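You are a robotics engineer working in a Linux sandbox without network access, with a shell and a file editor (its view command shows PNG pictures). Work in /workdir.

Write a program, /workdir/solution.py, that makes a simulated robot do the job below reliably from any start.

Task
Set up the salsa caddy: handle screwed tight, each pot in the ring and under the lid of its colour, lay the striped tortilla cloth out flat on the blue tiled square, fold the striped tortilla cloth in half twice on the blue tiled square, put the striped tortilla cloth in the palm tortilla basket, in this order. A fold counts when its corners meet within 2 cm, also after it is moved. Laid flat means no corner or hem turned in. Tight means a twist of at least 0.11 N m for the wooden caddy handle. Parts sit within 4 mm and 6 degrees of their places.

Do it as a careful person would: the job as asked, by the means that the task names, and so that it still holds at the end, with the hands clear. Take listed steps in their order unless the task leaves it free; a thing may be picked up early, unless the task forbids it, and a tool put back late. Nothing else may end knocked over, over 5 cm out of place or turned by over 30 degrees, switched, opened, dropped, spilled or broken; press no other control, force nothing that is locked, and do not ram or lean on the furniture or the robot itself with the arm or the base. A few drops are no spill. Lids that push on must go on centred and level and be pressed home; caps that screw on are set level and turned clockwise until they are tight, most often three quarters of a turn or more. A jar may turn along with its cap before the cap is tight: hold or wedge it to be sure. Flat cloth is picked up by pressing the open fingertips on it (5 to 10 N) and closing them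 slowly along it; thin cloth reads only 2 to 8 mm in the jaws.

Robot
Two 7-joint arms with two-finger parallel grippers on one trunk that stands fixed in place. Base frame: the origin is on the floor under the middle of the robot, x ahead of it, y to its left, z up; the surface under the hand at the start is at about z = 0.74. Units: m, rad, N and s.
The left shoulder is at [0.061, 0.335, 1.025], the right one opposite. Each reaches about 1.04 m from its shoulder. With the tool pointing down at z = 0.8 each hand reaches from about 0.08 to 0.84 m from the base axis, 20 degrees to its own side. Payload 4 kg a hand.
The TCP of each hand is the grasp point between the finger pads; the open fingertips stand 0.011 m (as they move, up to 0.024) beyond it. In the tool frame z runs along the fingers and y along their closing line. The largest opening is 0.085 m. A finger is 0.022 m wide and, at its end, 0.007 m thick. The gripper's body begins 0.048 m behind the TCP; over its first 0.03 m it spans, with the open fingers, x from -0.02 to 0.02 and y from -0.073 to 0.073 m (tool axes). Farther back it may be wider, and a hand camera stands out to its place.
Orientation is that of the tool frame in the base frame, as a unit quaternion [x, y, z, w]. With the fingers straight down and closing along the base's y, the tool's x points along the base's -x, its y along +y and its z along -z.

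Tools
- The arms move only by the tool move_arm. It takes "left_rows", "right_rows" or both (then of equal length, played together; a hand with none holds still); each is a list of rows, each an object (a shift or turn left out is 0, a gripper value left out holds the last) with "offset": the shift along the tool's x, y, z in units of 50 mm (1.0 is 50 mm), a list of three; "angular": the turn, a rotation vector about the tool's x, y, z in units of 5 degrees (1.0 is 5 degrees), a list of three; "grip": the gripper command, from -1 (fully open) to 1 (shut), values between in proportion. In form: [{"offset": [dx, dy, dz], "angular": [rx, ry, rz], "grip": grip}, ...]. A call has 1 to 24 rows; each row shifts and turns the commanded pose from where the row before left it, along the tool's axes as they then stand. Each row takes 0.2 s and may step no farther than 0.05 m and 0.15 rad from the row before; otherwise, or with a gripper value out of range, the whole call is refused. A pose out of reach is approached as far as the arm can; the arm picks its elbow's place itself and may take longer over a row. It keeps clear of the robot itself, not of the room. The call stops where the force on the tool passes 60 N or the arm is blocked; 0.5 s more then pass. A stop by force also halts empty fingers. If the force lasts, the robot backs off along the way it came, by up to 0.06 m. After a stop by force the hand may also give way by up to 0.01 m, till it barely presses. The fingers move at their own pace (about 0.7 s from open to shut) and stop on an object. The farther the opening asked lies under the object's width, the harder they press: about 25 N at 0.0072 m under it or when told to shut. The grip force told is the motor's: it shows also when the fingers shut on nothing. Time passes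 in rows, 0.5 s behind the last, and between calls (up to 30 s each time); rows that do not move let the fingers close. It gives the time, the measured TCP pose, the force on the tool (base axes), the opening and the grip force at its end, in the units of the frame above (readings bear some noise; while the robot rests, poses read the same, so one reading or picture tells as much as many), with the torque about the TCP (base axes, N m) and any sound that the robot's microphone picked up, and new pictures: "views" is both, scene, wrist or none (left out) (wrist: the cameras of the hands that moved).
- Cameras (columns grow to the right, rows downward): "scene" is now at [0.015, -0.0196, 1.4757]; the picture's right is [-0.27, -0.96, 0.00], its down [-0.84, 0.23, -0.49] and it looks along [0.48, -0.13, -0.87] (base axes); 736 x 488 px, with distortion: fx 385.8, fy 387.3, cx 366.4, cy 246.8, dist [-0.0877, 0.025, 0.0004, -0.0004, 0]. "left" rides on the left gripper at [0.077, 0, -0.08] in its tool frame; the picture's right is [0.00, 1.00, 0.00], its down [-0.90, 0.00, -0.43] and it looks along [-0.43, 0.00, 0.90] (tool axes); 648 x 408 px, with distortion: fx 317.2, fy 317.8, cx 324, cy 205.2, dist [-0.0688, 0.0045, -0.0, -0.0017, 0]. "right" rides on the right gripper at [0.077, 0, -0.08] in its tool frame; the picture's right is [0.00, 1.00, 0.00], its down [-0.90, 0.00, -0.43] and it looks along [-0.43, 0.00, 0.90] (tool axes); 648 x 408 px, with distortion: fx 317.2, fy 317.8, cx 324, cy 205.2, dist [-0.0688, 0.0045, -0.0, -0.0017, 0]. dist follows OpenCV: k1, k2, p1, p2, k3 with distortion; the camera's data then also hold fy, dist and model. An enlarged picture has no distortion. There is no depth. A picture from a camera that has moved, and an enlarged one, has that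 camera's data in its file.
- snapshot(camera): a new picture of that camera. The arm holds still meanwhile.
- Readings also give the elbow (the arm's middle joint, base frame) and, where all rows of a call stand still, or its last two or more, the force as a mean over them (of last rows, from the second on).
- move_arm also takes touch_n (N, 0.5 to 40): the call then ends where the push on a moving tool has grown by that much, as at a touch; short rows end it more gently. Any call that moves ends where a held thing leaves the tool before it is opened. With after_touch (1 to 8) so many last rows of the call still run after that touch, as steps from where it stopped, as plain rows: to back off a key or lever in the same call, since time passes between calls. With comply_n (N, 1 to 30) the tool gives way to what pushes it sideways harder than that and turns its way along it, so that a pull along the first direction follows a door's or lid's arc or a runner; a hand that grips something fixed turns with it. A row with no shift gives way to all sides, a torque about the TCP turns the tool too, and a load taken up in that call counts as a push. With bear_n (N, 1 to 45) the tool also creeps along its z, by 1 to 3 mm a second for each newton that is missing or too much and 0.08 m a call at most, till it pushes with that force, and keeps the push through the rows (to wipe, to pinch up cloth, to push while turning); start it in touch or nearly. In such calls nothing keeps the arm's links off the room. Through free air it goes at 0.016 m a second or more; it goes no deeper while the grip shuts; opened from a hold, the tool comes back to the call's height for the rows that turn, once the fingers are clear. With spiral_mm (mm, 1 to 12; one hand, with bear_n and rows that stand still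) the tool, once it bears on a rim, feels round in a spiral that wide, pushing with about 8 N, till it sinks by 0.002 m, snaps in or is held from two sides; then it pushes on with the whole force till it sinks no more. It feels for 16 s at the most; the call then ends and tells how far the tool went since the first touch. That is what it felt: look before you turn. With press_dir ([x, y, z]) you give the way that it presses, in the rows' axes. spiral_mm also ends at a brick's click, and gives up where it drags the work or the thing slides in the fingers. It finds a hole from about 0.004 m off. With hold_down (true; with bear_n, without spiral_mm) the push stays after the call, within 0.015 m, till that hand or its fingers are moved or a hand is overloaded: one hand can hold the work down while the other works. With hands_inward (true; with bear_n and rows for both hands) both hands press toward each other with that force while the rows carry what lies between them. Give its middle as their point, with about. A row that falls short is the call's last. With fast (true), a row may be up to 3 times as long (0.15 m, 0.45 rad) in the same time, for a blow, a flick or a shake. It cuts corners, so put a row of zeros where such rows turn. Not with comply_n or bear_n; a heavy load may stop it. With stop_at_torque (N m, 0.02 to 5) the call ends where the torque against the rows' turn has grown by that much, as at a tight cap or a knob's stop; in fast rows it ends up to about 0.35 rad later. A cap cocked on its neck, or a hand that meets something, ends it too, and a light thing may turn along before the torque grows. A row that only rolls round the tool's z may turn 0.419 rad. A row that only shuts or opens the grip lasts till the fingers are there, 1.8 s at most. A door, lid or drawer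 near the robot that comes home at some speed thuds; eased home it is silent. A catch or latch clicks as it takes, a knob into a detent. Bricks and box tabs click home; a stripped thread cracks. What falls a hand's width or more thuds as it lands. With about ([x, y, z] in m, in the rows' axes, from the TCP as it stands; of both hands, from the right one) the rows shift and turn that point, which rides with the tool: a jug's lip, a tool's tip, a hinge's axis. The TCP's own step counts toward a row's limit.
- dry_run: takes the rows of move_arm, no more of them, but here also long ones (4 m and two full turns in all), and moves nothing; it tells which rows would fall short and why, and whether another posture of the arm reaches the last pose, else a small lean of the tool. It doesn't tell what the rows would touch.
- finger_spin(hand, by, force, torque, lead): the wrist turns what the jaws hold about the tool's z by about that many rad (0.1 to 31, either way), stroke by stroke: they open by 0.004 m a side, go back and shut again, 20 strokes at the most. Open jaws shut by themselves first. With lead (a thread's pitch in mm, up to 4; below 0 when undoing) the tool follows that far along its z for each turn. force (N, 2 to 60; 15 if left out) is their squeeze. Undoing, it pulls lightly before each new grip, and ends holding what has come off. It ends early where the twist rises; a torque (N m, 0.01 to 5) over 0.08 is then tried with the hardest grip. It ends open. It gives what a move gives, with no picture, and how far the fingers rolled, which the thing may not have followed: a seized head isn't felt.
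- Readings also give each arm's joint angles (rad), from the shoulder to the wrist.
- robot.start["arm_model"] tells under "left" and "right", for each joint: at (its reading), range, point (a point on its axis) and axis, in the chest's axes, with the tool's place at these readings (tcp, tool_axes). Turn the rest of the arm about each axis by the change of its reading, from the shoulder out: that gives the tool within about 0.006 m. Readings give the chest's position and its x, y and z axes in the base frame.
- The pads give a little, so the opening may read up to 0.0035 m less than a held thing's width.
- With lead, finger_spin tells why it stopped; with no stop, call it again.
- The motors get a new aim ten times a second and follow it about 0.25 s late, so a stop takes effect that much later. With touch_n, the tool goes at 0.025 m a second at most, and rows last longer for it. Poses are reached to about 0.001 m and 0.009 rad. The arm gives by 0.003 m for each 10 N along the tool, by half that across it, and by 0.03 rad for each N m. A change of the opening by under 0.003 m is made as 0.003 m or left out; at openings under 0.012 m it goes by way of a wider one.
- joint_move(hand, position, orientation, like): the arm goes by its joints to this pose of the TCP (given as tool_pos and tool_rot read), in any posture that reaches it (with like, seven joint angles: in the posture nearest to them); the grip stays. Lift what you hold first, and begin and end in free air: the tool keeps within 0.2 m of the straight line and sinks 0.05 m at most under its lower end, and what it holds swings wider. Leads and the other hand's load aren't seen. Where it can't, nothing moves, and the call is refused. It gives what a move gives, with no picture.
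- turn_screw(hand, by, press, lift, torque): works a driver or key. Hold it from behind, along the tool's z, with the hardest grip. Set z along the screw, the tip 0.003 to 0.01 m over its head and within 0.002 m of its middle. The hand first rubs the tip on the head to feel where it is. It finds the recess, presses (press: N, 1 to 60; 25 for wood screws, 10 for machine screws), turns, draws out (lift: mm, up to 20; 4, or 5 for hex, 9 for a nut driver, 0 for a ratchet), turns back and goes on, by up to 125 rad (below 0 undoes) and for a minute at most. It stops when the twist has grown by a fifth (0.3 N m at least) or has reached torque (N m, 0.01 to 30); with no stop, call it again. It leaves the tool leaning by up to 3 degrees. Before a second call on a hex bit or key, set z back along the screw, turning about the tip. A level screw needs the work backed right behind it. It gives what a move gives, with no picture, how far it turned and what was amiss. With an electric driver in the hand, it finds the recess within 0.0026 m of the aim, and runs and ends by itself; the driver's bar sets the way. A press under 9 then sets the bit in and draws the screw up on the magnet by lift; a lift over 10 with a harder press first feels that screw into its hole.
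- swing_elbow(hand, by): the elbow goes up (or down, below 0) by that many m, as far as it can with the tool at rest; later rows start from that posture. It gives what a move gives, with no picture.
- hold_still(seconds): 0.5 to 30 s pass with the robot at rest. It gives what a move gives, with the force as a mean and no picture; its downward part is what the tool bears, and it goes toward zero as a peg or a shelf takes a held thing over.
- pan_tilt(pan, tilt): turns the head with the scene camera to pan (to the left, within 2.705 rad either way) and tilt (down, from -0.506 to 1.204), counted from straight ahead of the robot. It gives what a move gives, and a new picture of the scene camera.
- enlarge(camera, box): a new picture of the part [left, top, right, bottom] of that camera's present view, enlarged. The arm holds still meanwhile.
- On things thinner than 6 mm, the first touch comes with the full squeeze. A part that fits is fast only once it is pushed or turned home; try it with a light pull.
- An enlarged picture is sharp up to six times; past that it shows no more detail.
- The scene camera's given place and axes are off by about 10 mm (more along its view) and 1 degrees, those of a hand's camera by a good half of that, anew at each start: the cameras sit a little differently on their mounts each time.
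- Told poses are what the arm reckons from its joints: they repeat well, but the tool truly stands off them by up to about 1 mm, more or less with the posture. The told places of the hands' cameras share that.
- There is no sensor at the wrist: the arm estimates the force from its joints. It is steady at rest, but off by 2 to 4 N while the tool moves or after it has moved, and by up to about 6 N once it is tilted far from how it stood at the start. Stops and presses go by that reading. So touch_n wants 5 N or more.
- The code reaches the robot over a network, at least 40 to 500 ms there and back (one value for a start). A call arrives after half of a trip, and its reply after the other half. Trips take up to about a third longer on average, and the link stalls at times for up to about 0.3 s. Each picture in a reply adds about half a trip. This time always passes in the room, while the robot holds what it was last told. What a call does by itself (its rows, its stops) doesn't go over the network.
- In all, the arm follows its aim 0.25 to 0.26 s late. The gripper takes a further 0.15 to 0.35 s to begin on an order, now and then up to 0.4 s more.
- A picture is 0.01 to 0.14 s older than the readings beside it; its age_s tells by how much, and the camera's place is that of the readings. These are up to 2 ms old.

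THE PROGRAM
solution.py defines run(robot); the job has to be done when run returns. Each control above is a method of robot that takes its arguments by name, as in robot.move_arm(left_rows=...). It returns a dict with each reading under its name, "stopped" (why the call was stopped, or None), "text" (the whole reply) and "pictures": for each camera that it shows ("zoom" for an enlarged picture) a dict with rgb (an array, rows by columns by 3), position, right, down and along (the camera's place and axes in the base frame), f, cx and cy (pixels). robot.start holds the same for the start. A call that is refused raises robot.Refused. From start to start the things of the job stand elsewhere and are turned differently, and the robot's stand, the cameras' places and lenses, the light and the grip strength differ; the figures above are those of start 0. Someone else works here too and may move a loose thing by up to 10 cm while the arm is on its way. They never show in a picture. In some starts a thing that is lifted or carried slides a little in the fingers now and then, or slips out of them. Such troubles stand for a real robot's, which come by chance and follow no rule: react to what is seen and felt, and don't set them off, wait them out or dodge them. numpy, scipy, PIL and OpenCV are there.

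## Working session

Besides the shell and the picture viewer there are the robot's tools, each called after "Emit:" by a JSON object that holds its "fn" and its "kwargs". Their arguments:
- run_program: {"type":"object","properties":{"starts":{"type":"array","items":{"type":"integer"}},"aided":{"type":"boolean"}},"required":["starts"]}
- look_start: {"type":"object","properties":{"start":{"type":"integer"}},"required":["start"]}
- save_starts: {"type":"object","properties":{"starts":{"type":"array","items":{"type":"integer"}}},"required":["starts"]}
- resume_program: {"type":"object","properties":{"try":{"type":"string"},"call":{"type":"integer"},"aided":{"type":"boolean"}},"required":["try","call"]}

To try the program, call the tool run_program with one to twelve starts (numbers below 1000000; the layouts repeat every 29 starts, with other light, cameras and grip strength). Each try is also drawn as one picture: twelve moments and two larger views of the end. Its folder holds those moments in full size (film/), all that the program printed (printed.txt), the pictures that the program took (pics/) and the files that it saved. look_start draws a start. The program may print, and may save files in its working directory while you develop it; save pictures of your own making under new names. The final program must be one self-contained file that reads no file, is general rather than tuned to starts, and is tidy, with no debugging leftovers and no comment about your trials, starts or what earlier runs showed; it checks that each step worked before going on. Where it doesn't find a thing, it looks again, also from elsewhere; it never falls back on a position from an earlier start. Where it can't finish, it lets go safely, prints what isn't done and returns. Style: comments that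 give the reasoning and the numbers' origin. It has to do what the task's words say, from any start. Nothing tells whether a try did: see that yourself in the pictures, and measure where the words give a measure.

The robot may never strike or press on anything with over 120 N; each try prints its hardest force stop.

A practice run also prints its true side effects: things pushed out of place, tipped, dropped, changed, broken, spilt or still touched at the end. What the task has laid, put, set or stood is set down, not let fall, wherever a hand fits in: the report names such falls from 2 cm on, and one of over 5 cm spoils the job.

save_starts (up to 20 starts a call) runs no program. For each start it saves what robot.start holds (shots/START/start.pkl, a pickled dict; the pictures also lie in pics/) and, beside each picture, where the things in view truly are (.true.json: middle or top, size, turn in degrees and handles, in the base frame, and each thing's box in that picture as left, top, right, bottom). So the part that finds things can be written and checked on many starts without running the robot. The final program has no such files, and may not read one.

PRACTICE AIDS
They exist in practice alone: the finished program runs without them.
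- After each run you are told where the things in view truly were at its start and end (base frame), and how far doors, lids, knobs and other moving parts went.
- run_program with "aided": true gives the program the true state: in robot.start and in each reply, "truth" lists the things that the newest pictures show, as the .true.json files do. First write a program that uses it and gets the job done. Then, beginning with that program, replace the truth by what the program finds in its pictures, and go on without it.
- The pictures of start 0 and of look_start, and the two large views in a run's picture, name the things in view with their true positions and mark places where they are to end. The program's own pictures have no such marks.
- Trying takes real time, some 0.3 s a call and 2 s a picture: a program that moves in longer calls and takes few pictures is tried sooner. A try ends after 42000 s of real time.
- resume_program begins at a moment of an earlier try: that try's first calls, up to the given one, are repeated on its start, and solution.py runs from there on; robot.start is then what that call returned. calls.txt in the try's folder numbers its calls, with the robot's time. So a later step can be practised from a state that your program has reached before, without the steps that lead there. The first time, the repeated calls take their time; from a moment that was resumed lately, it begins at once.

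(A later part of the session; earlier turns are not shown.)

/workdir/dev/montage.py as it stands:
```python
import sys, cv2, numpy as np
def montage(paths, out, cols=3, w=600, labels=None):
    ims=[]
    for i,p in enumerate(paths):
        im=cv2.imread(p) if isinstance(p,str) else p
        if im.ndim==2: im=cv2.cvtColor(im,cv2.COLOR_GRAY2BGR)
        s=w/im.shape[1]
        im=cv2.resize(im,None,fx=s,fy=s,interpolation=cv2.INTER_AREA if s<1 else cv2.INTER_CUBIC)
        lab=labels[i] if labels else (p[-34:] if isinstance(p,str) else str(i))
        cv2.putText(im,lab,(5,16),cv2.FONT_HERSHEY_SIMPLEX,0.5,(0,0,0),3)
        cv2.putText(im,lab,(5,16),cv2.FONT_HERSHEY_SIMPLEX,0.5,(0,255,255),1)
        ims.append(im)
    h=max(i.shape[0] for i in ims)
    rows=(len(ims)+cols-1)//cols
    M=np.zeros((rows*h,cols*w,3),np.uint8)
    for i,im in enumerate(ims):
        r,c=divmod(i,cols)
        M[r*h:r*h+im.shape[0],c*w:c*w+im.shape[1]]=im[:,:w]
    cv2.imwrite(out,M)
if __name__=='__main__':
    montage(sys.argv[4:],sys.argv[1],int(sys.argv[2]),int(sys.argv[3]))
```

Emit:
{"fn": "run_program", "kwargs": {"starts": [2,5,7,8,11,15,16,18,24,25,27,28], "aided": true}}

```text
start 2: the program ran to its end; ended at 69 s after 25 calls; force stops 0; side effects: none; picture: runs/006_start2/film.png
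truly, at the start (base frame, m): stone caddy base middle [0.68, -0.2, 0.756], turned -94.0 degrees; red salsa pot middle [0.507, -0.11, 0.761], turned -75.0 degrees; red pot lid middle [0.435, -0.289, 0.763], turned -90.0 degrees; green salsa pot middle [0.515, -0.289, 0.769], turned -90.0 degrees; green pot lid middle [0.425, -0.444, 0.763], turned 145.0 degrees; white cream pot middle [0.515, -0.367, 0.769], turned -90.0 degrees; white pot lid middle [0.435, -0.211, 0.763], turned -90.0 degrees; wooden caddy handle middle [0.505, -0.445, 0.81], turned -90.0 degrees; striped tortilla cloth middle [0.771, 0.461, 0.759], its own corners [[0.882, 0.419, 0.748], [0.833, 0.488, 0.741], [0.751, 0.454, 0.775], [0.818, 0.414, 0.77]], 18% lying open; blue tiled square top [0.565, 0.03, 0.74], turned 90.0 degrees; tortilla basket top [0.481, 0.368, 0.745], turned -86.0 degrees; purple prep board middle [0.475, -0.325, 0.744], turned -90.0 degrees; palm tortilla basket middle [0.481, 0.368, 0.76], turned -86.0 degrees
truly, at the end (base frame, m): stone caddy base middle [0.68, -0.2, 0.756], turned -94.0 degrees; red salsa pot middle [0.507, -0.11, 0.761], turned -75.0 degrees; red pot lid middle [0.435, -0.289, 0.763], turned -90.0 degrees; green salsa pot middle [0.515, -0.289, 0.769], turned -90.0 degrees; green pot lid middle [0.425, -0.444, 0.763], turned 145.0 degrees; white cream pot middle [0.515, -0.367, 0.769], turned -90.0 degrees; white pot lid middle [0.435, -0.211, 0.763], turned -90.0 degrees; wooden caddy handle middle [0.505, -0.445, 0.81], turned -90.0 degrees; striped tortilla cloth middle [0.771, 0.461, 0.759], its own corners [[0.882, 0.419, 0.748], [0.833, 0.488, 0.741], [0.751, 0.454, 0.775], [0.818, 0.414, 0.77]], 18% lying open; blue tiled square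 top [0.565, 0.03, 0.74], turned 90.0 degrees; tortilla basket top [0.481, 0.368, 0.745], turned -86.0 degrees; palm tortilla basket middle [0.481, 0.368, 0.76], turned -86.0 degrees; purple prep board middle [0.475, -0.325, 0.744], turned -90.0 degrees

start 5: the program ran to its end; ended at 63 s after 25 calls; force stops 0; side effects: none; picture: runs/006_start5/film.png
truly, at the start (base frame, m): stone caddy base middle [0.745, -0.329, 0.756], turned -86.0 degrees; red salsa pot middle [0.615, -0.142, 0.761], turned 25.0 degrees; red pot lid middle [0.48, -0.326, 0.763], turned -86.0 degrees; green salsa pot middle [0.578, -0.29, 0.769], turned 48.0 degrees; green pot lid middle [0.455, -0.417, 0.763], turned -131.0 degrees; white cream pot middle [0.465, -0.509, 0.769], turned -179.0 degrees; white pot lid middle [0.475, -0.248, 0.763], turned -86.0 degrees; wooden caddy handle middle [0.56, -0.477, 0.81], turned -86.0 degrees; striped tortilla cloth middle [0.824, 0.321, 0.756], its own corners [[0.946, 0.318, 0.755], [0.868, 0.375, 0.747], [0.75, 0.266, 0.741], [0.849, 0.29, 0.744]], 23% lying open; blue tiled square top [0.615, -0.02, 0.74], turned 90.0 degrees; tortilla basket top [0.54, 0.318, 0.745], turned -85.0 degrees; purple prep board middle [0.522, -0.359, 0.744], turned -86.0 degrees; palm tortilla basket middle [0.54, 0.318, 0.76], turned -85.0 degrees
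truly, at the end (base frame, m): stone caddy base middle [0.745, -0.329, 0.756], turned -86.0 degrees; red salsa pot middle [0.615, -0.142, 0.761], turned 25.0 degrees; red pot lid middle [0.48, -0.326, 0.763], turned -86.0 degrees; green salsa pot middle [0.578, -0.29, 0.769], turned 48.0 degrees; green pot lid middle [0.455, -0.417, 0.763], turned -131.0 degrees; white cream pot middle [0.465, -0.509, 0.769], turned -179.0 degrees; white pot lid middle [0.475, -0.248, 0.763], turned -86.0 degrees; wooden caddy handle middle [0.56, -0.477, 0.81], turned -86.0 degrees; striped tortilla cloth middle [0.824, 0.321, 0.756], its own corners [[0.946, 0.318, 0.755], [0.868, 0.375, 0.747], [0.75, 0.266, 0.741], [0.849, 0.29, 0.744]], 23% lying open; blue tiled square top [0.615, -0.02, 0.74], turned 90.0 degrees; tortilla basket top [0.54, 0.318, 0.745], turned -85.0 degrees; palm tortilla basket middle [0.54, 0.318, 0.76], turned -85.0 degrees; purple prep board middle [0.522, -0.359, 0.744], turned -86.0 degrees

start 7: the program ran to its end; ended at 63 s after 25 calls; force stops 0; side effects: none; picture: runs/006_start7/film.png
truly, at the start (base frame, m): stone caddy base middle [0.635, -0.27, 0.756], turned -90.0 degrees; red salsa pot middle [0.478, -0.111, 0.765], turned 63.0 degrees; red pot lid middle [0.382, -0.252, 0.763], turned -88.0 degrees; green salsa pot middle [0.485, -0.252, 0.769], turned 15.0 degrees; green pot lid middle [0.362, -0.364, 0.763], turned -2.0 degrees; white cream pot middle [0.465, -0.327, 0.769], turned -88.0 degrees; white pot lid middle [0.379, -0.174, 0.763], turned -88.0 degrees; wooden caddy handle middle [0.457, -0.405, 0.81], turned -88.0 degrees; striped tortilla cloth middle [0.751, 0.426, 0.755], its own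 corners [[0.87, 0.376, 0.759], [0.821, 0.457, 0.742], [0.704, 0.438, 0.754], [0.786, 0.36, 0.741]], 26% lying open; blue tiled square top [0.515, 0.03, 0.74], turned 90.0 degrees; tortilla basket top [0.425, 0.353, 0.745], turned -88.0 degrees; palm tortilla basket middle [0.425, 0.353, 0.76], turned -88.0 degrees; purple prep board middle [0.423, -0.286, 0.744], turned -88.0 degrees
truly, at the end (base frame, m): stone caddy base middle [0.635, -0.27, 0.756], turned -90.0 degrees; red salsa pot middle [0.478, -0.111, 0.765], turned 63.0 degrees; red pot lid middle [0.382, -0.252, 0.763], turned -88.0 degrees; green salsa pot middle [0.485, -0.252, 0.769], turned 15.0 degrees; green pot lid middle [0.362, -0.364, 0.763], turned -2.0 degrees; white cream pot middle [0.465, -0.327, 0.769], turned -88.0 degrees; white pot lid middle [0.379, -0.174, 0.763], turned -88.0 degrees; wooden caddy handle middle [0.457, -0.405, 0.81], turned -88.0 degrees; striped tortilla cloth middle [0.751, 0.426, 0.755], its own corners [[0.87, 0.376, 0.759], [0.821, 0.457, 0.742], [0.704, 0.438, 0.754], [0.786, 0.36, 0.741]], 26% lying open; blue tiled square top [0.515, 0.03, 0.74], turned 90.0 degrees; tortilla basket top [0.425, 0.353, 0.745], turned -88.0 degrees; palm tortilla basket middle [0.425, 0.353, 0.76], turned -88.0 degrees; purple prep board middle [0.423, -0.286, 0.744], turned -88.0 degrees

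start 8: the program ran to its end; ended at 72 s after 25 calls; force stops 0; side effects: none; picture: runs/006_start8/film.png
truly, at the start (base frame, m): stone caddy base middle [0.637, -0.368, 0.756], turned -7.0 degrees; red salsa pot middle [0.423, -0.16, 0.766], turned 4.0 degrees; red pot lid middle [0.299, -0.345, 0.763], turned 1.0 degrees; green salsa pot middle [0.415, -0.289, 0.769], turned -90.0 degrees; green pot lid middle [0.327, -0.442, 0.763], turned 97.0 degrees; white cream pot middle [0.415, -0.367, 0.769], turned -90.0 degrees; white pot lid middle [0.335, -0.166, 0.761], turned -10.0 degrees; wooden caddy handle middle [0.405, -0.445, 0.81], turned -90.0 degrees; striped tortilla cloth middle [0.662, 0.36, 0.757], its own corners [[0.783, 0.338, 0.747], [0.729, 0.413, 0.741], [0.598, 0.288, 0.741], [0.707, 0.346, 0.761]], 24% lying open; blue tiled square top [0.465, 0.03, 0.74], turned 90.0 degrees; tortilla basket top [0.375, 0.336, 0.745], turned -92.0 degrees; purple prep board middle [0.375, -0.325, 0.744], turned -90.0 degrees; palm tortilla basket middle [0.375, 0.336, 0.76], turned -92.0 degrees; caddy leaflet middle [0.851, 0.068, 0.873], turned -84.0 degrees
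truly, at the end (base frame, m): stone caddy base middle [0.637, -0.368, 0.756], turned -7.0 degrees; red salsa pot middle [0.423, -0.16, 0.766], turned 4.0 degrees; red pot lid middle [0.299, -0.345, 0.763], turned 1.0 degrees; green salsa pot middle [0.415, -0.289, 0.769], turned -90.0 degrees; green pot lid middle [0.327, -0.442, 0.763], turned 97.0 degrees; white cream pot middle [0.415, -0.367, 0.769], turned -90.0 degrees; white pot lid middle [0.335, -0.166, 0.761], turned -10.0 degrees; wooden caddy handle middle [0.405, -0.445, 0.81], turned -90.0 degrees; striped tortilla cloth middle [0.662, 0.36, 0.757], its own corners [[0.783, 0.338, 0.747], [0.729, 0.413, 0.741], [0.598, 0.288, 0.741], [0.707, 0.346, 0.761]], 24% lying open; blue tiled square top [0.465, 0.03, 0.74], turned 90.0 degrees; tortilla basket top [0.375, 0.336, 0.745], turned -92.0 degrees; palm tortilla basket middle [0.375, 0.336, 0.76], turned -92.0 degrees; purple prep board middle [0.375, -0.325, 0.744], turned -90.0 degrees

start 11: the program ran to its end; ended at 68 s after 25 calls; force stops 0; side effects: none; picture: runs/006_start11/film.png
truly, at the start (base frame, m): stone caddy base middle [0.69, -0.319, 0.756], turned -80.0 degrees; red salsa pot middle [0.468, -0.051, 0.761], turned -46.0 degrees; red pot lid middle [0.52, -0.365, 0.763], turned -87.0 degrees; green salsa pot middle [0.515, -0.289, 0.769], turned -90.0 degrees; green pot lid middle [0.435, -0.367, 0.763], turned -90.0 degrees; white cream pot middle [0.442, -0.469, 0.769], turned -15.0 degrees; white pot lid middle [0.43, -0.187, 0.763], turned -113.0 degrees; wooden caddy handle middle [0.505, -0.445, 0.81], turned -90.0 degrees; striped tortilla cloth middle [0.776, 0.362, 0.756], its own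 corners [[0.889, 0.332, 0.741], [0.831, 0.4, 0.746], [0.713, 0.331, 0.741], [0.824, 0.344, 0.762]], 19% lying open; blue tiled square top [0.565, 0.03, 0.74], turned 90.0 degrees; tortilla basket top [0.5, 0.354, 0.745], turned -93.0 degrees; palm tortilla basket middle [0.5, 0.354, 0.76], turned -93.0 degrees; purple prep board middle [0.475, -0.325, 0.744], turned -90.0 degrees
truly, at the end (base frame, m): stone caddy base middle [0.69, -0.319, 0.756], turned -80.0 degrees; red salsa pot middle [0.468, -0.051, 0.761], turned -46.0 degrees; red pot lid middle [0.52, -0.365, 0.763], turned -87.0 degrees; green salsa pot middle [0.515, -0.289, 0.769], turned -90.0 degrees; green pot lid middle [0.435, -0.367, 0.763], turned -90.0 degrees; white cream pot middle [0.442, -0.469, 0.769], turned -15.0 degrees; white pot lid middle [0.43, -0.187, 0.763], turned -113.0 degrees; wooden caddy handle middle [0.505, -0.445, 0.81], turned -90.0 degrees; striped tortilla cloth middle [0.776, 0.362, 0.756], its own corners [[0.889, 0.332, 0.741], [0.831, 0.4, 0.746], [0.713, 0.331, 0.741], [0.824, 0.344, 0.762]], 19% lying open; blue tiled square top [0.565, 0.03, 0.74], turned 90.0 degrees; tortilla basket top [0.5, 0.354, 0.745], turned -93.0 degrees; palm tortilla basket middle [0.5, 0.354, 0.76], turned -93.0 degrees; purple prep board middle [0.475, -0.325, 0.744], turned -90.0 degrees

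start 15: the program ran to its end; ended at 61 s after 25 calls; force stops 0; side effects: none; picture: runs/006_start15/film.png
truly, at the start (base frame, m): stone caddy base middle [0.682, -0.219, 0.756], turned 92.0 degrees; red salsa pot middle [0.512, -0.182, 0.769], turned 33.0 degrees; red pot lid middle [0.4, -0.283, 0.763], turned -90.0 degrees; green salsa pot middle [0.424, -0.478, 0.766], turned -69.0 degrees; green pot lid middle [0.429, -0.378, 0.763], turned 33.0 degrees; white cream pot middle [0.518, -0.352, 0.769], turned -88.0 degrees; white pot lid middle [0.424, -0.155, 0.761], turned 86.0 degrees; wooden caddy handle middle [0.511, -0.43, 0.81], turned -88.0 degrees; striped tortilla cloth middle [0.758, 0.376, 0.755], its own corners [[0.886, 0.348, 0.75], [0.825, 0.409, 0.746], [0.709, 0.391, 0.744], [0.762, 0.279, 0.745]], 25% lying open; blue tiled square top [0.565, 0.03, 0.74], turned 90.0 degrees; tortilla basket top [0.481, 0.357, 0.745], turned -85.0 degrees; palm tortilla basket middle [0.481, 0.357, 0.76], turned -85.0 degrees; purple prep board middle [0.477, -0.311, 0.744], turned -88.0 degrees
truly, at the end (base frame, m): stone caddy base middle [0.682, -0.219, 0.756], turned 92.0 degrees; red salsa pot middle [0.512, -0.182, 0.769], turned 33.0 degrees; red pot lid middle [0.4, -0.283, 0.763], turned -90.0 degrees; green salsa pot middle [0.424, -0.478, 0.766], turned -69.0 degrees; green pot lid middle [0.429, -0.378, 0.763], turned 33.0 degrees; white cream pot middle [0.518, -0.352, 0.769], turned -88.0 degrees; white pot lid middle [0.424, -0.155, 0.761], turned 86.0 degrees; wooden caddy handle middle [0.511, -0.43, 0.81], turned -88.0 degrees; striped tortilla cloth middle [0.758, 0.376, 0.755], its own corners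 [[0.886, 0.348, 0.75], [0.825, 0.409, 0.746], [0.709, 0.391, 0.744], [0.762, 0.279, 0.745]], 25% lying open; blue tiled square top [0.565, 0.03, 0.74], turned 90.0 degrees; tortilla basket top [0.481, 0.357, 0.745], turned -85.0 degrees; palm tortilla basket middle [0.481, 0.357, 0.76], turned -85.0 degrees; purple prep board middle [0.477, -0.311, 0.744], turned -88.0 degrees

start 16: the program ran to its end; ended at 62 s after 25 calls; force stops 0; side effects: none; picture: runs/006_start16/film.png
truly, at the start (base frame, m): stone caddy base middle [0.585, -0.22, 0.756], turned -90.0 degrees; red salsa pot middle [0.423, -0.136, 0.769], turned -94.0 degrees; red pot lid middle [0.322, -0.246, 0.763], turned -91.0 degrees; green salsa pot middle [0.402, -0.247, 0.769], turned -91.0 degrees; green pot lid middle [0.276, -0.32, 0.762], turned -172.0 degrees; white cream pot middle [0.401, -0.325, 0.769], turned -91.0 degrees; white pot lid middle [0.323, -0.168, 0.763], turned -91.0 degrees; wooden caddy handle middle [0.39, -0.403, 0.81], turned -91.0 degrees; striped tortilla cloth middle [0.668, 0.474, 0.757], its own corners [[0.78, 0.442, 0.75], [0.714, 0.498, 0.742], [0.664, 0.479, 0.771], [0.723, 0.442, 0.779]], 20% lying open; blue tiled square top [0.465, 0.08, 0.74], turned 90.0 degrees; tortilla basket top [0.393, 0.397, 0.745], turned -87.0 degrees; palm tortilla basket middle [0.393, 0.397, 0.76], turned -87.0 degrees; purple prep board middle [0.362, -0.283, 0.744], turned -91.0 degrees
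truly, at the end (base frame, m): stone caddy base middle [0.585, -0.22, 0.756], turned -90.0 degrees; red salsa pot middle [0.423, -0.136, 0.769], turned -94.0 degrees; red pot lid middle [0.322, -0.246, 0.763], turned -91.0 degrees; green salsa pot middle [0.402, -0.247, 0.769], turned -91.0 degrees; green pot lid middle [0.276, -0.32, 0.762], turned -172.0 degrees; white cream pot middle [0.401, -0.325, 0.769], turned -91.0 degrees; white pot lid middle [0.323, -0.168, 0.763], turned -91.0 degrees; wooden caddy handle middle [0.39, -0.403, 0.81], turned -91.0 degrees; striped tortilla cloth middle [0.668, 0.474, 0.757], its own corners [[0.78, 0.442, 0.75], [0.714, 0.498, 0.742], [0.664, 0.479, 0.771], [0.723, 0.442, 0.779]], 20% lying open; blue tiled square top [0.465, 0.08, 0.74], turned 90.0 degrees; tortilla basket top [0.393, 0.397, 0.745], turned -87.0 degrees; palm tortilla basket middle [0.393, 0.397, 0.76], turned -87.0 degrees; purple prep board middle [0.362, -0.283, 0.744], turned -91.0 degrees

start 18: the program ran to its end; ended at 67 s after 25 calls; force stops 0; side effects: none; picture: runs/006_start18/film.png
truly, at the start (base frame, m): stone caddy base middle [0.658, -0.358, 0.756], turned 92.0 degrees; red salsa pot middle [0.455, -0.256, 0.765], turned -4.0 degrees; red pot lid middle [0.373, -0.584, 0.761], turned -153.0 degrees; green salsa pot middle [0.499, -0.383, 0.769], turned 38.0 degrees; green pot lid middle [0.346, -0.379, 0.763], turned 87.0 degrees; white cream pot middle [0.395, -0.47, 0.769], turned -126.0 degrees; white pot lid middle [0.37, -0.291, 0.763], turned 167.0 degrees; wooden caddy handle middle [0.455, -0.545, 0.81], turned -90.0 degrees; striped tortilla cloth middle [0.707, 0.329, 0.756], its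 own corners [[0.773, 0.249, 0.741], [0.765, 0.332, 0.744], [0.699, 0.348, 0.766], [0.747, 0.293, 0.77]], 21% lying open; blue tiled square top [0.515, -0.07, 0.74], turned 90.0 degrees; tortilla basket top [0.446, 0.239, 0.745], turned -95.0 degrees; purple prep board middle [0.425, -0.425, 0.744], turned -90.0 degrees; palm tortilla basket middle [0.446, 0.239, 0.76], turned -95.0 degrees; caddy leaflet middle [0.897, -0.24, 0.873], turned -91.0 degrees
truly, at the end (base frame, m): stone caddy base middle [0.658, -0.358, 0.756], turned 92.0 degrees; red salsa pot middle [0.455, -0.256, 0.765], turned -4.0 degrees; red pot lid middle [0.373, -0.584, 0.761], turned -153.0 degrees; green salsa pot middle [0.499, -0.383, 0.769], turned 38.0 degrees; green pot lid middle [0.346, -0.379, 0.763], turned 87.0 degrees; white cream pot middle [0.395, -0.47, 0.769], turned -126.0 degrees; white pot lid middle [0.37, -0.291, 0.763], turned 167.0 degrees; wooden caddy handle middle [0.455, -0.545, 0.81], turned -90.0 degrees; striped tortilla cloth middle [0.707, 0.329, 0.756], its own corners [[0.773, 0.249, 0.741], [0.765, 0.332, 0.744], [0.699, 0.348, 0.766], [0.747, 0.293, 0.77]], 21% lying open; blue tiled square top [0.515, -0.07, 0.74], turned 90.0 degrees; tortilla basket top [0.446, 0.239, 0.745], turned -95.0 degrees; palm tortilla basket middle [0.446, 0.239, 0.76], turned -95.0 degrees; purple prep board middle [0.425, -0.425, 0.744], turned -90.0 degrees

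start 24: the program ran to its end; ended at 69 s after 25 calls; force stops 0; side effects: none; picture: runs/006_start24/film.png
truly, at the start (base frame, m): stone caddy base middle [0.603, -0.378, 0.756], turned -107.0 degrees; red salsa pot middle [0.461, -0.173, 0.765], turned 123.0 degrees; red pot lid middle [0.323, -0.286, 0.763], turned -90.0 degrees; green salsa pot middle [0.274, -0.446, 0.767], turned -102.0 degrees; green pot lid middle [0.322, -0.364, 0.763], turned -90.0 degrees; white cream pot middle [0.402, -0.365, 0.769], turned -90.0 degrees; white pot lid middle [0.323, -0.208, 0.763], turned -90.0 degrees; wooden caddy handle middle [0.392, -0.443, 0.81], turned -90.0 degrees; striped tortilla cloth middle [0.652, 0.429, 0.758], its own corners [[0.774, 0.419, 0.741], [0.714, 0.461, 0.747], [0.612, 0.415, 0.741], [0.701, 0.394, 0.767]], 20% lying open; blue tiled square top [0.465, 0.03, 0.74], turned 90.0 degrees; tortilla basket top [0.385, 0.345, 0.745], turned -89.0 degrees; palm tortilla basket middle [0.385, 0.345, 0.76], turned -89.0 degrees; purple prep board middle [0.362, -0.322, 0.744], turned -90.0 degrees; caddy leaflet middle [0.848, 0.004, 0.873], turned -97.0 degrees
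truly, at the end (base frame, m): stone caddy base middle [0.603, -0.378, 0.756], turned -107.0 degrees; red salsa pot middle [0.461, -0.173, 0.765], turned 123.0 degrees; red pot lid middle [0.323, -0.286, 0.763], turned -90.0 degrees; green salsa pot middle [0.274, -0.446, 0.767], turned -102.0 degrees; green pot lid middle [0.322, -0.364, 0.763], turned -90.0 degrees; white cream pot middle [0.402, -0.365, 0.769], turned -90.0 degrees; white pot lid middle [0.323, -0.208, 0.763], turned -90.0 degrees; wooden caddy handle middle [0.392, -0.443, 0.81], turned -90.0 degrees; striped tortilla cloth middle [0.652, 0.429, 0.758], its own corners [[0.774, 0.419, 0.741], [0.714, 0.461, 0.747], [0.612, 0.415, 0.741], [0.701, 0.394, 0.767]], 20% lying open; blue tiled square top [0.465, 0.03, 0.74], turned 90.0 degrees; tortilla basket top [0.385, 0.345, 0.745], turned -89.0 degrees; palm tortilla basket middle [0.385, 0.345, 0.76], turned -89.0 degrees; purple prep board middle [0.362, -0.322, 0.744], turned -90.0 degrees

start 25: the program ran to its end; ended at 76 s after 25 calls; force stops 0; side effects: none; picture: runs/006_start25/film.png
truly, at the start (base frame, m): stone caddy base middle [0.652, -0.408, 0.756], turned 82.0 degrees; red salsa pot middle [0.522, -0.077, 0.761], turned 164.0 degrees; red pot lid middle [0.385, -0.339, 0.763], turned -90.0 degrees; green salsa pot middle [0.465, -0.339, 0.769], turned -90.0 degrees; green pot lid middle [0.367, -0.498, 0.763], turned -150.0 degrees; white cream pot middle [0.465, -0.417, 0.769], turned -90.0 degrees; white pot lid middle [0.385, -0.261, 0.763], turned -90.0 degrees; wooden caddy handle middle [0.455, -0.495, 0.81], turned -90.0 degrees; striped tortilla cloth middle [0.704, 0.37, 0.758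], its own corners [[0.805, 0.291, 0.767], [0.737, 0.39, 0.741], [0.655, 0.374, 0.741], [0.758, 0.342, 0.77]], 18% lying open; blue tiled square top [0.515, -0.02, 0.74], turned 90.0 degrees; tortilla basket top [0.442, 0.311, 0.745], turned -96.0 degrees; purple prep board middle [0.425, -0.375, 0.744], turned -90.0 degrees; palm tortilla basket middle [0.442, 0.311, 0.76], turned -96.0 degrees
truly, at the end (base frame, m): stone caddy base middle [0.652, -0.408, 0.756], turned 82.0 degrees; red salsa pot middle [0.522, -0.077, 0.761], turned 164.0 degrees; red pot lid middle [0.385, -0.339, 0.763], turned -90.0 degrees; green salsa pot middle [0.465, -0.339, 0.769], turned -90.0 degrees; green pot lid middle [0.367, -0.498, 0.763], turned -150.0 degrees; white cream pot middle [0.465, -0.417, 0.769], turned -90.0 degrees; white pot lid middle [0.385, -0.261, 0.763], turned -90.0 degrees; wooden caddy handle middle [0.455, -0.495, 0.81], turned -90.0 degrees; striped tortilla cloth middle [0.704, 0.37, 0.758], its own corners [[0.805, 0.291, 0.767], [0.737, 0.39, 0.741], [0.655, 0.374, 0.741], [0.758, 0.342, 0.77]], 18% lying open; blue tiled square top [0.515, -0.02, 0.74], turned 90.0 degrees; tortilla basket top [0.442, 0.311, 0.745], turned -96.0 degrees; palm tortilla basket middle [0.442, 0.311, 0.76], turned -96.0 degrees; purple prep board middle [0.425, -0.375, 0.744], turned -90.0 degrees

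start 27: the program ran to its end; ended at 64 s after 25 calls; force stops 0; side effects: none; picture: runs/006_start27/film.png
truly, at the start (base frame, m): stone caddy base middle [0.68, -0.072, 0.756], turned 96.0 degrees; red salsa pot middle [0.515, -0.111, 0.769], turned -90.0 degrees; red pot lid middle [0.42, -0.361, 0.763], turned -171.0 degrees; green salsa pot middle [0.515, -0.189, 0.769], turned -90.0 degrees; green pot lid middle [0.435, -0.267, 0.763], turned -90.0 degrees; white cream pot middle [0.566, -0.276, 0.766], turned 142.0 degrees; white pot lid middle [0.424, -0.057, 0.759], turned -80.0 degrees; wooden caddy handle middle [0.505, -0.345, 0.81], turned -90.0 degrees; striped tortilla cloth middle [0.807, 0.51, 0.759], its own corners [[0.893, 0.436, 0.745], [0.862, 0.518, 0.741], [0.799, 0.525, 0.777], [0.853, 0.456, 0.788]], 20% lying open; blue tiled square top [0.565, 0.13, 0.74], turned 90.0 degrees; tortilla basket top [0.497, 0.453, 0.745], turned -94.0 degrees; palm tortilla basket middle [0.497, 0.453, 0.76], turned -94.0 degrees; purple prep board middle [0.475, -0.225, 0.744], turned -90.0 degrees
truly, at the end (base frame, m): stone caddy base middle [0.68, -0.072, 0.756], turned 96.0 degrees; red salsa pot middle [0.515, -0.111, 0.769], turned -90.0 degrees; red pot lid middle [0.42, -0.361, 0.763], turned -171.0 degrees; green salsa pot middle [0.515, -0.189, 0.769], turned -90.0 degrees; green pot lid middle [0.435, -0.267, 0.763], turned -90.0 degrees; white cream pot middle [0.566, -0.276, 0.766], turned 142.0 degrees; white pot lid middle [0.424, -0.057, 0.759], turned -80.0 degrees; wooden caddy handle middle [0.505, -0.345, 0.81], turned -90.0 degrees; striped tortilla cloth middle [0.807, 0.51, 0.759], its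 own corners [[0.893, 0.436, 0.745], [0.862, 0.518, 0.741], [0.799, 0.525, 0.777], [0.853, 0.456, 0.788]], 20% lying open; blue tiled square top [0.565, 0.13, 0.74], turned 90.0 degrees; tortilla basket top [0.497, 0.453, 0.745], turned -94.0 degrees; palm tortilla basket middle [0.497, 0.453, 0.76], turned -94.0 degrees; purple prep board middle [0.475, -0.225, 0.744], turned -90.0 degrees

start 28: the program ran to its end; ended at 63 s after 25 calls; force stops 0; side effects: none; picture: runs/006_start28/film.png
truly, at the start (base frame, m): stone caddy base middle [0.635, -0.27, 0.756], turned -90.0 degrees; red salsa pot middle [0.493, -0.187, 0.769], turned 5.0 degrees; red pot lid middle [0.353, -0.262, 0.763], turned -70.0 degrees; green salsa pot middle [0.465, -0.289, 0.769], turned -90.0 degrees; green pot lid middle [0.375, -0.348, 0.763], turned -81.0 degrees; white cream pot middle [0.389, -0.489, 0.766], turned -104.0 degrees; white pot lid middle [0.372, -0.092, 0.755], turned 37.0 degrees; wooden caddy handle middle [0.455, -0.445, 0.81], turned -90.0 degrees; striped tortilla cloth middle [0.684, 0.353, 0.757], its own corners [[0.802, 0.329, 0.757], [0.739, 0.41, 0.741], [0.652, 0.328, 0.763], [0.719, 0.293, 0.741]], 22% lying open; blue tiled square top [0.515, 0.03, 0.74], turned 90.0 degrees; tortilla basket top [0.449, 0.354, 0.745], turned -87.0 degrees; palm tortilla basket middle [0.449, 0.354, 0.76], turned -87.0 degrees; purple prep board middle [0.425, -0.325, 0.744], turned -90.0 degrees
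truly, at the end (base frame, m): stone caddy base middle [0.635, -0.27, 0.756], turned -90.0 degrees; red salsa pot middle [0.493, -0.187, 0.769], turned 5.0 degrees; red pot lid middle [0.353, -0.262, 0.763], turned -70.0 degrees; green salsa pot middle [0.465, -0.289, 0.769], turned -90.0 degrees; green pot lid middle [0.375, -0.348, 0.763], turned -81.0 degrees; white cream pot middle [0.389, -0.489, 0.766], turned -104.0 degrees; white pot lid middle [0.372, -0.092, 0.755], turned 37.0 degrees; wooden caddy handle middle [0.455, -0.445, 0.81], turned -90.0 degrees; striped tortilla cloth middle [0.684, 0.353, 0.757], its own corners [[0.802, 0.329, 0.757], [0.739, 0.41, 0.741], [0.652, 0.328, 0.763], [0.719, 0.293, 0.741]], 22% lying open; blue tiled square top [0.515, 0.03, 0.74], turned 90.0 degrees; tortilla basket top [0.449, 0.354, 0.745], turned -87.0 degrees; palm tortilla basket middle [0.449, 0.354, 0.76], turned -87.0 degrees; purple prep board middle [0.425, -0.325, 0.744], turned -90.0 degrees
```

```bash
cd /workdir; for d in runs/006_*; do echo -n "$d $(stat -c '%y' $d/solution.py | cut -c12-19) $(stat -c '%y' $d/log.pkl | cut -c12-19) $(grep -c 'out of reach' $d/out.txt); "; done; python3 dev/montage.py view/m1.png 4 500 $(ls runs/006_start24/pics/*.png | tail -n +4)
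```

```text
runs/006_start11 00:38:26 00:39:48 0; runs/006_start15 00:38:28 00:39:44 0; runs/006_start16 00:39:07 00:40:20 0; runs/006_start18 00:38:25 00:39:47 0; runs/006_start2 00:38:23 00:39:44 0; runs/006_start24 00:38:33 00:40:01 0; runs/006_start25 00:39:11 00:40:34 0; runs/006_start27 00:39:07 00:40:21 0; runs/006_start28 00:39:03 00:40:15 0; runs/006_start5 00:39:04 00:40:18 0; runs/006_start7 00:39:08 00:40:21 0; runs/006_start8 00:38:25 00:39:51 0; 
```

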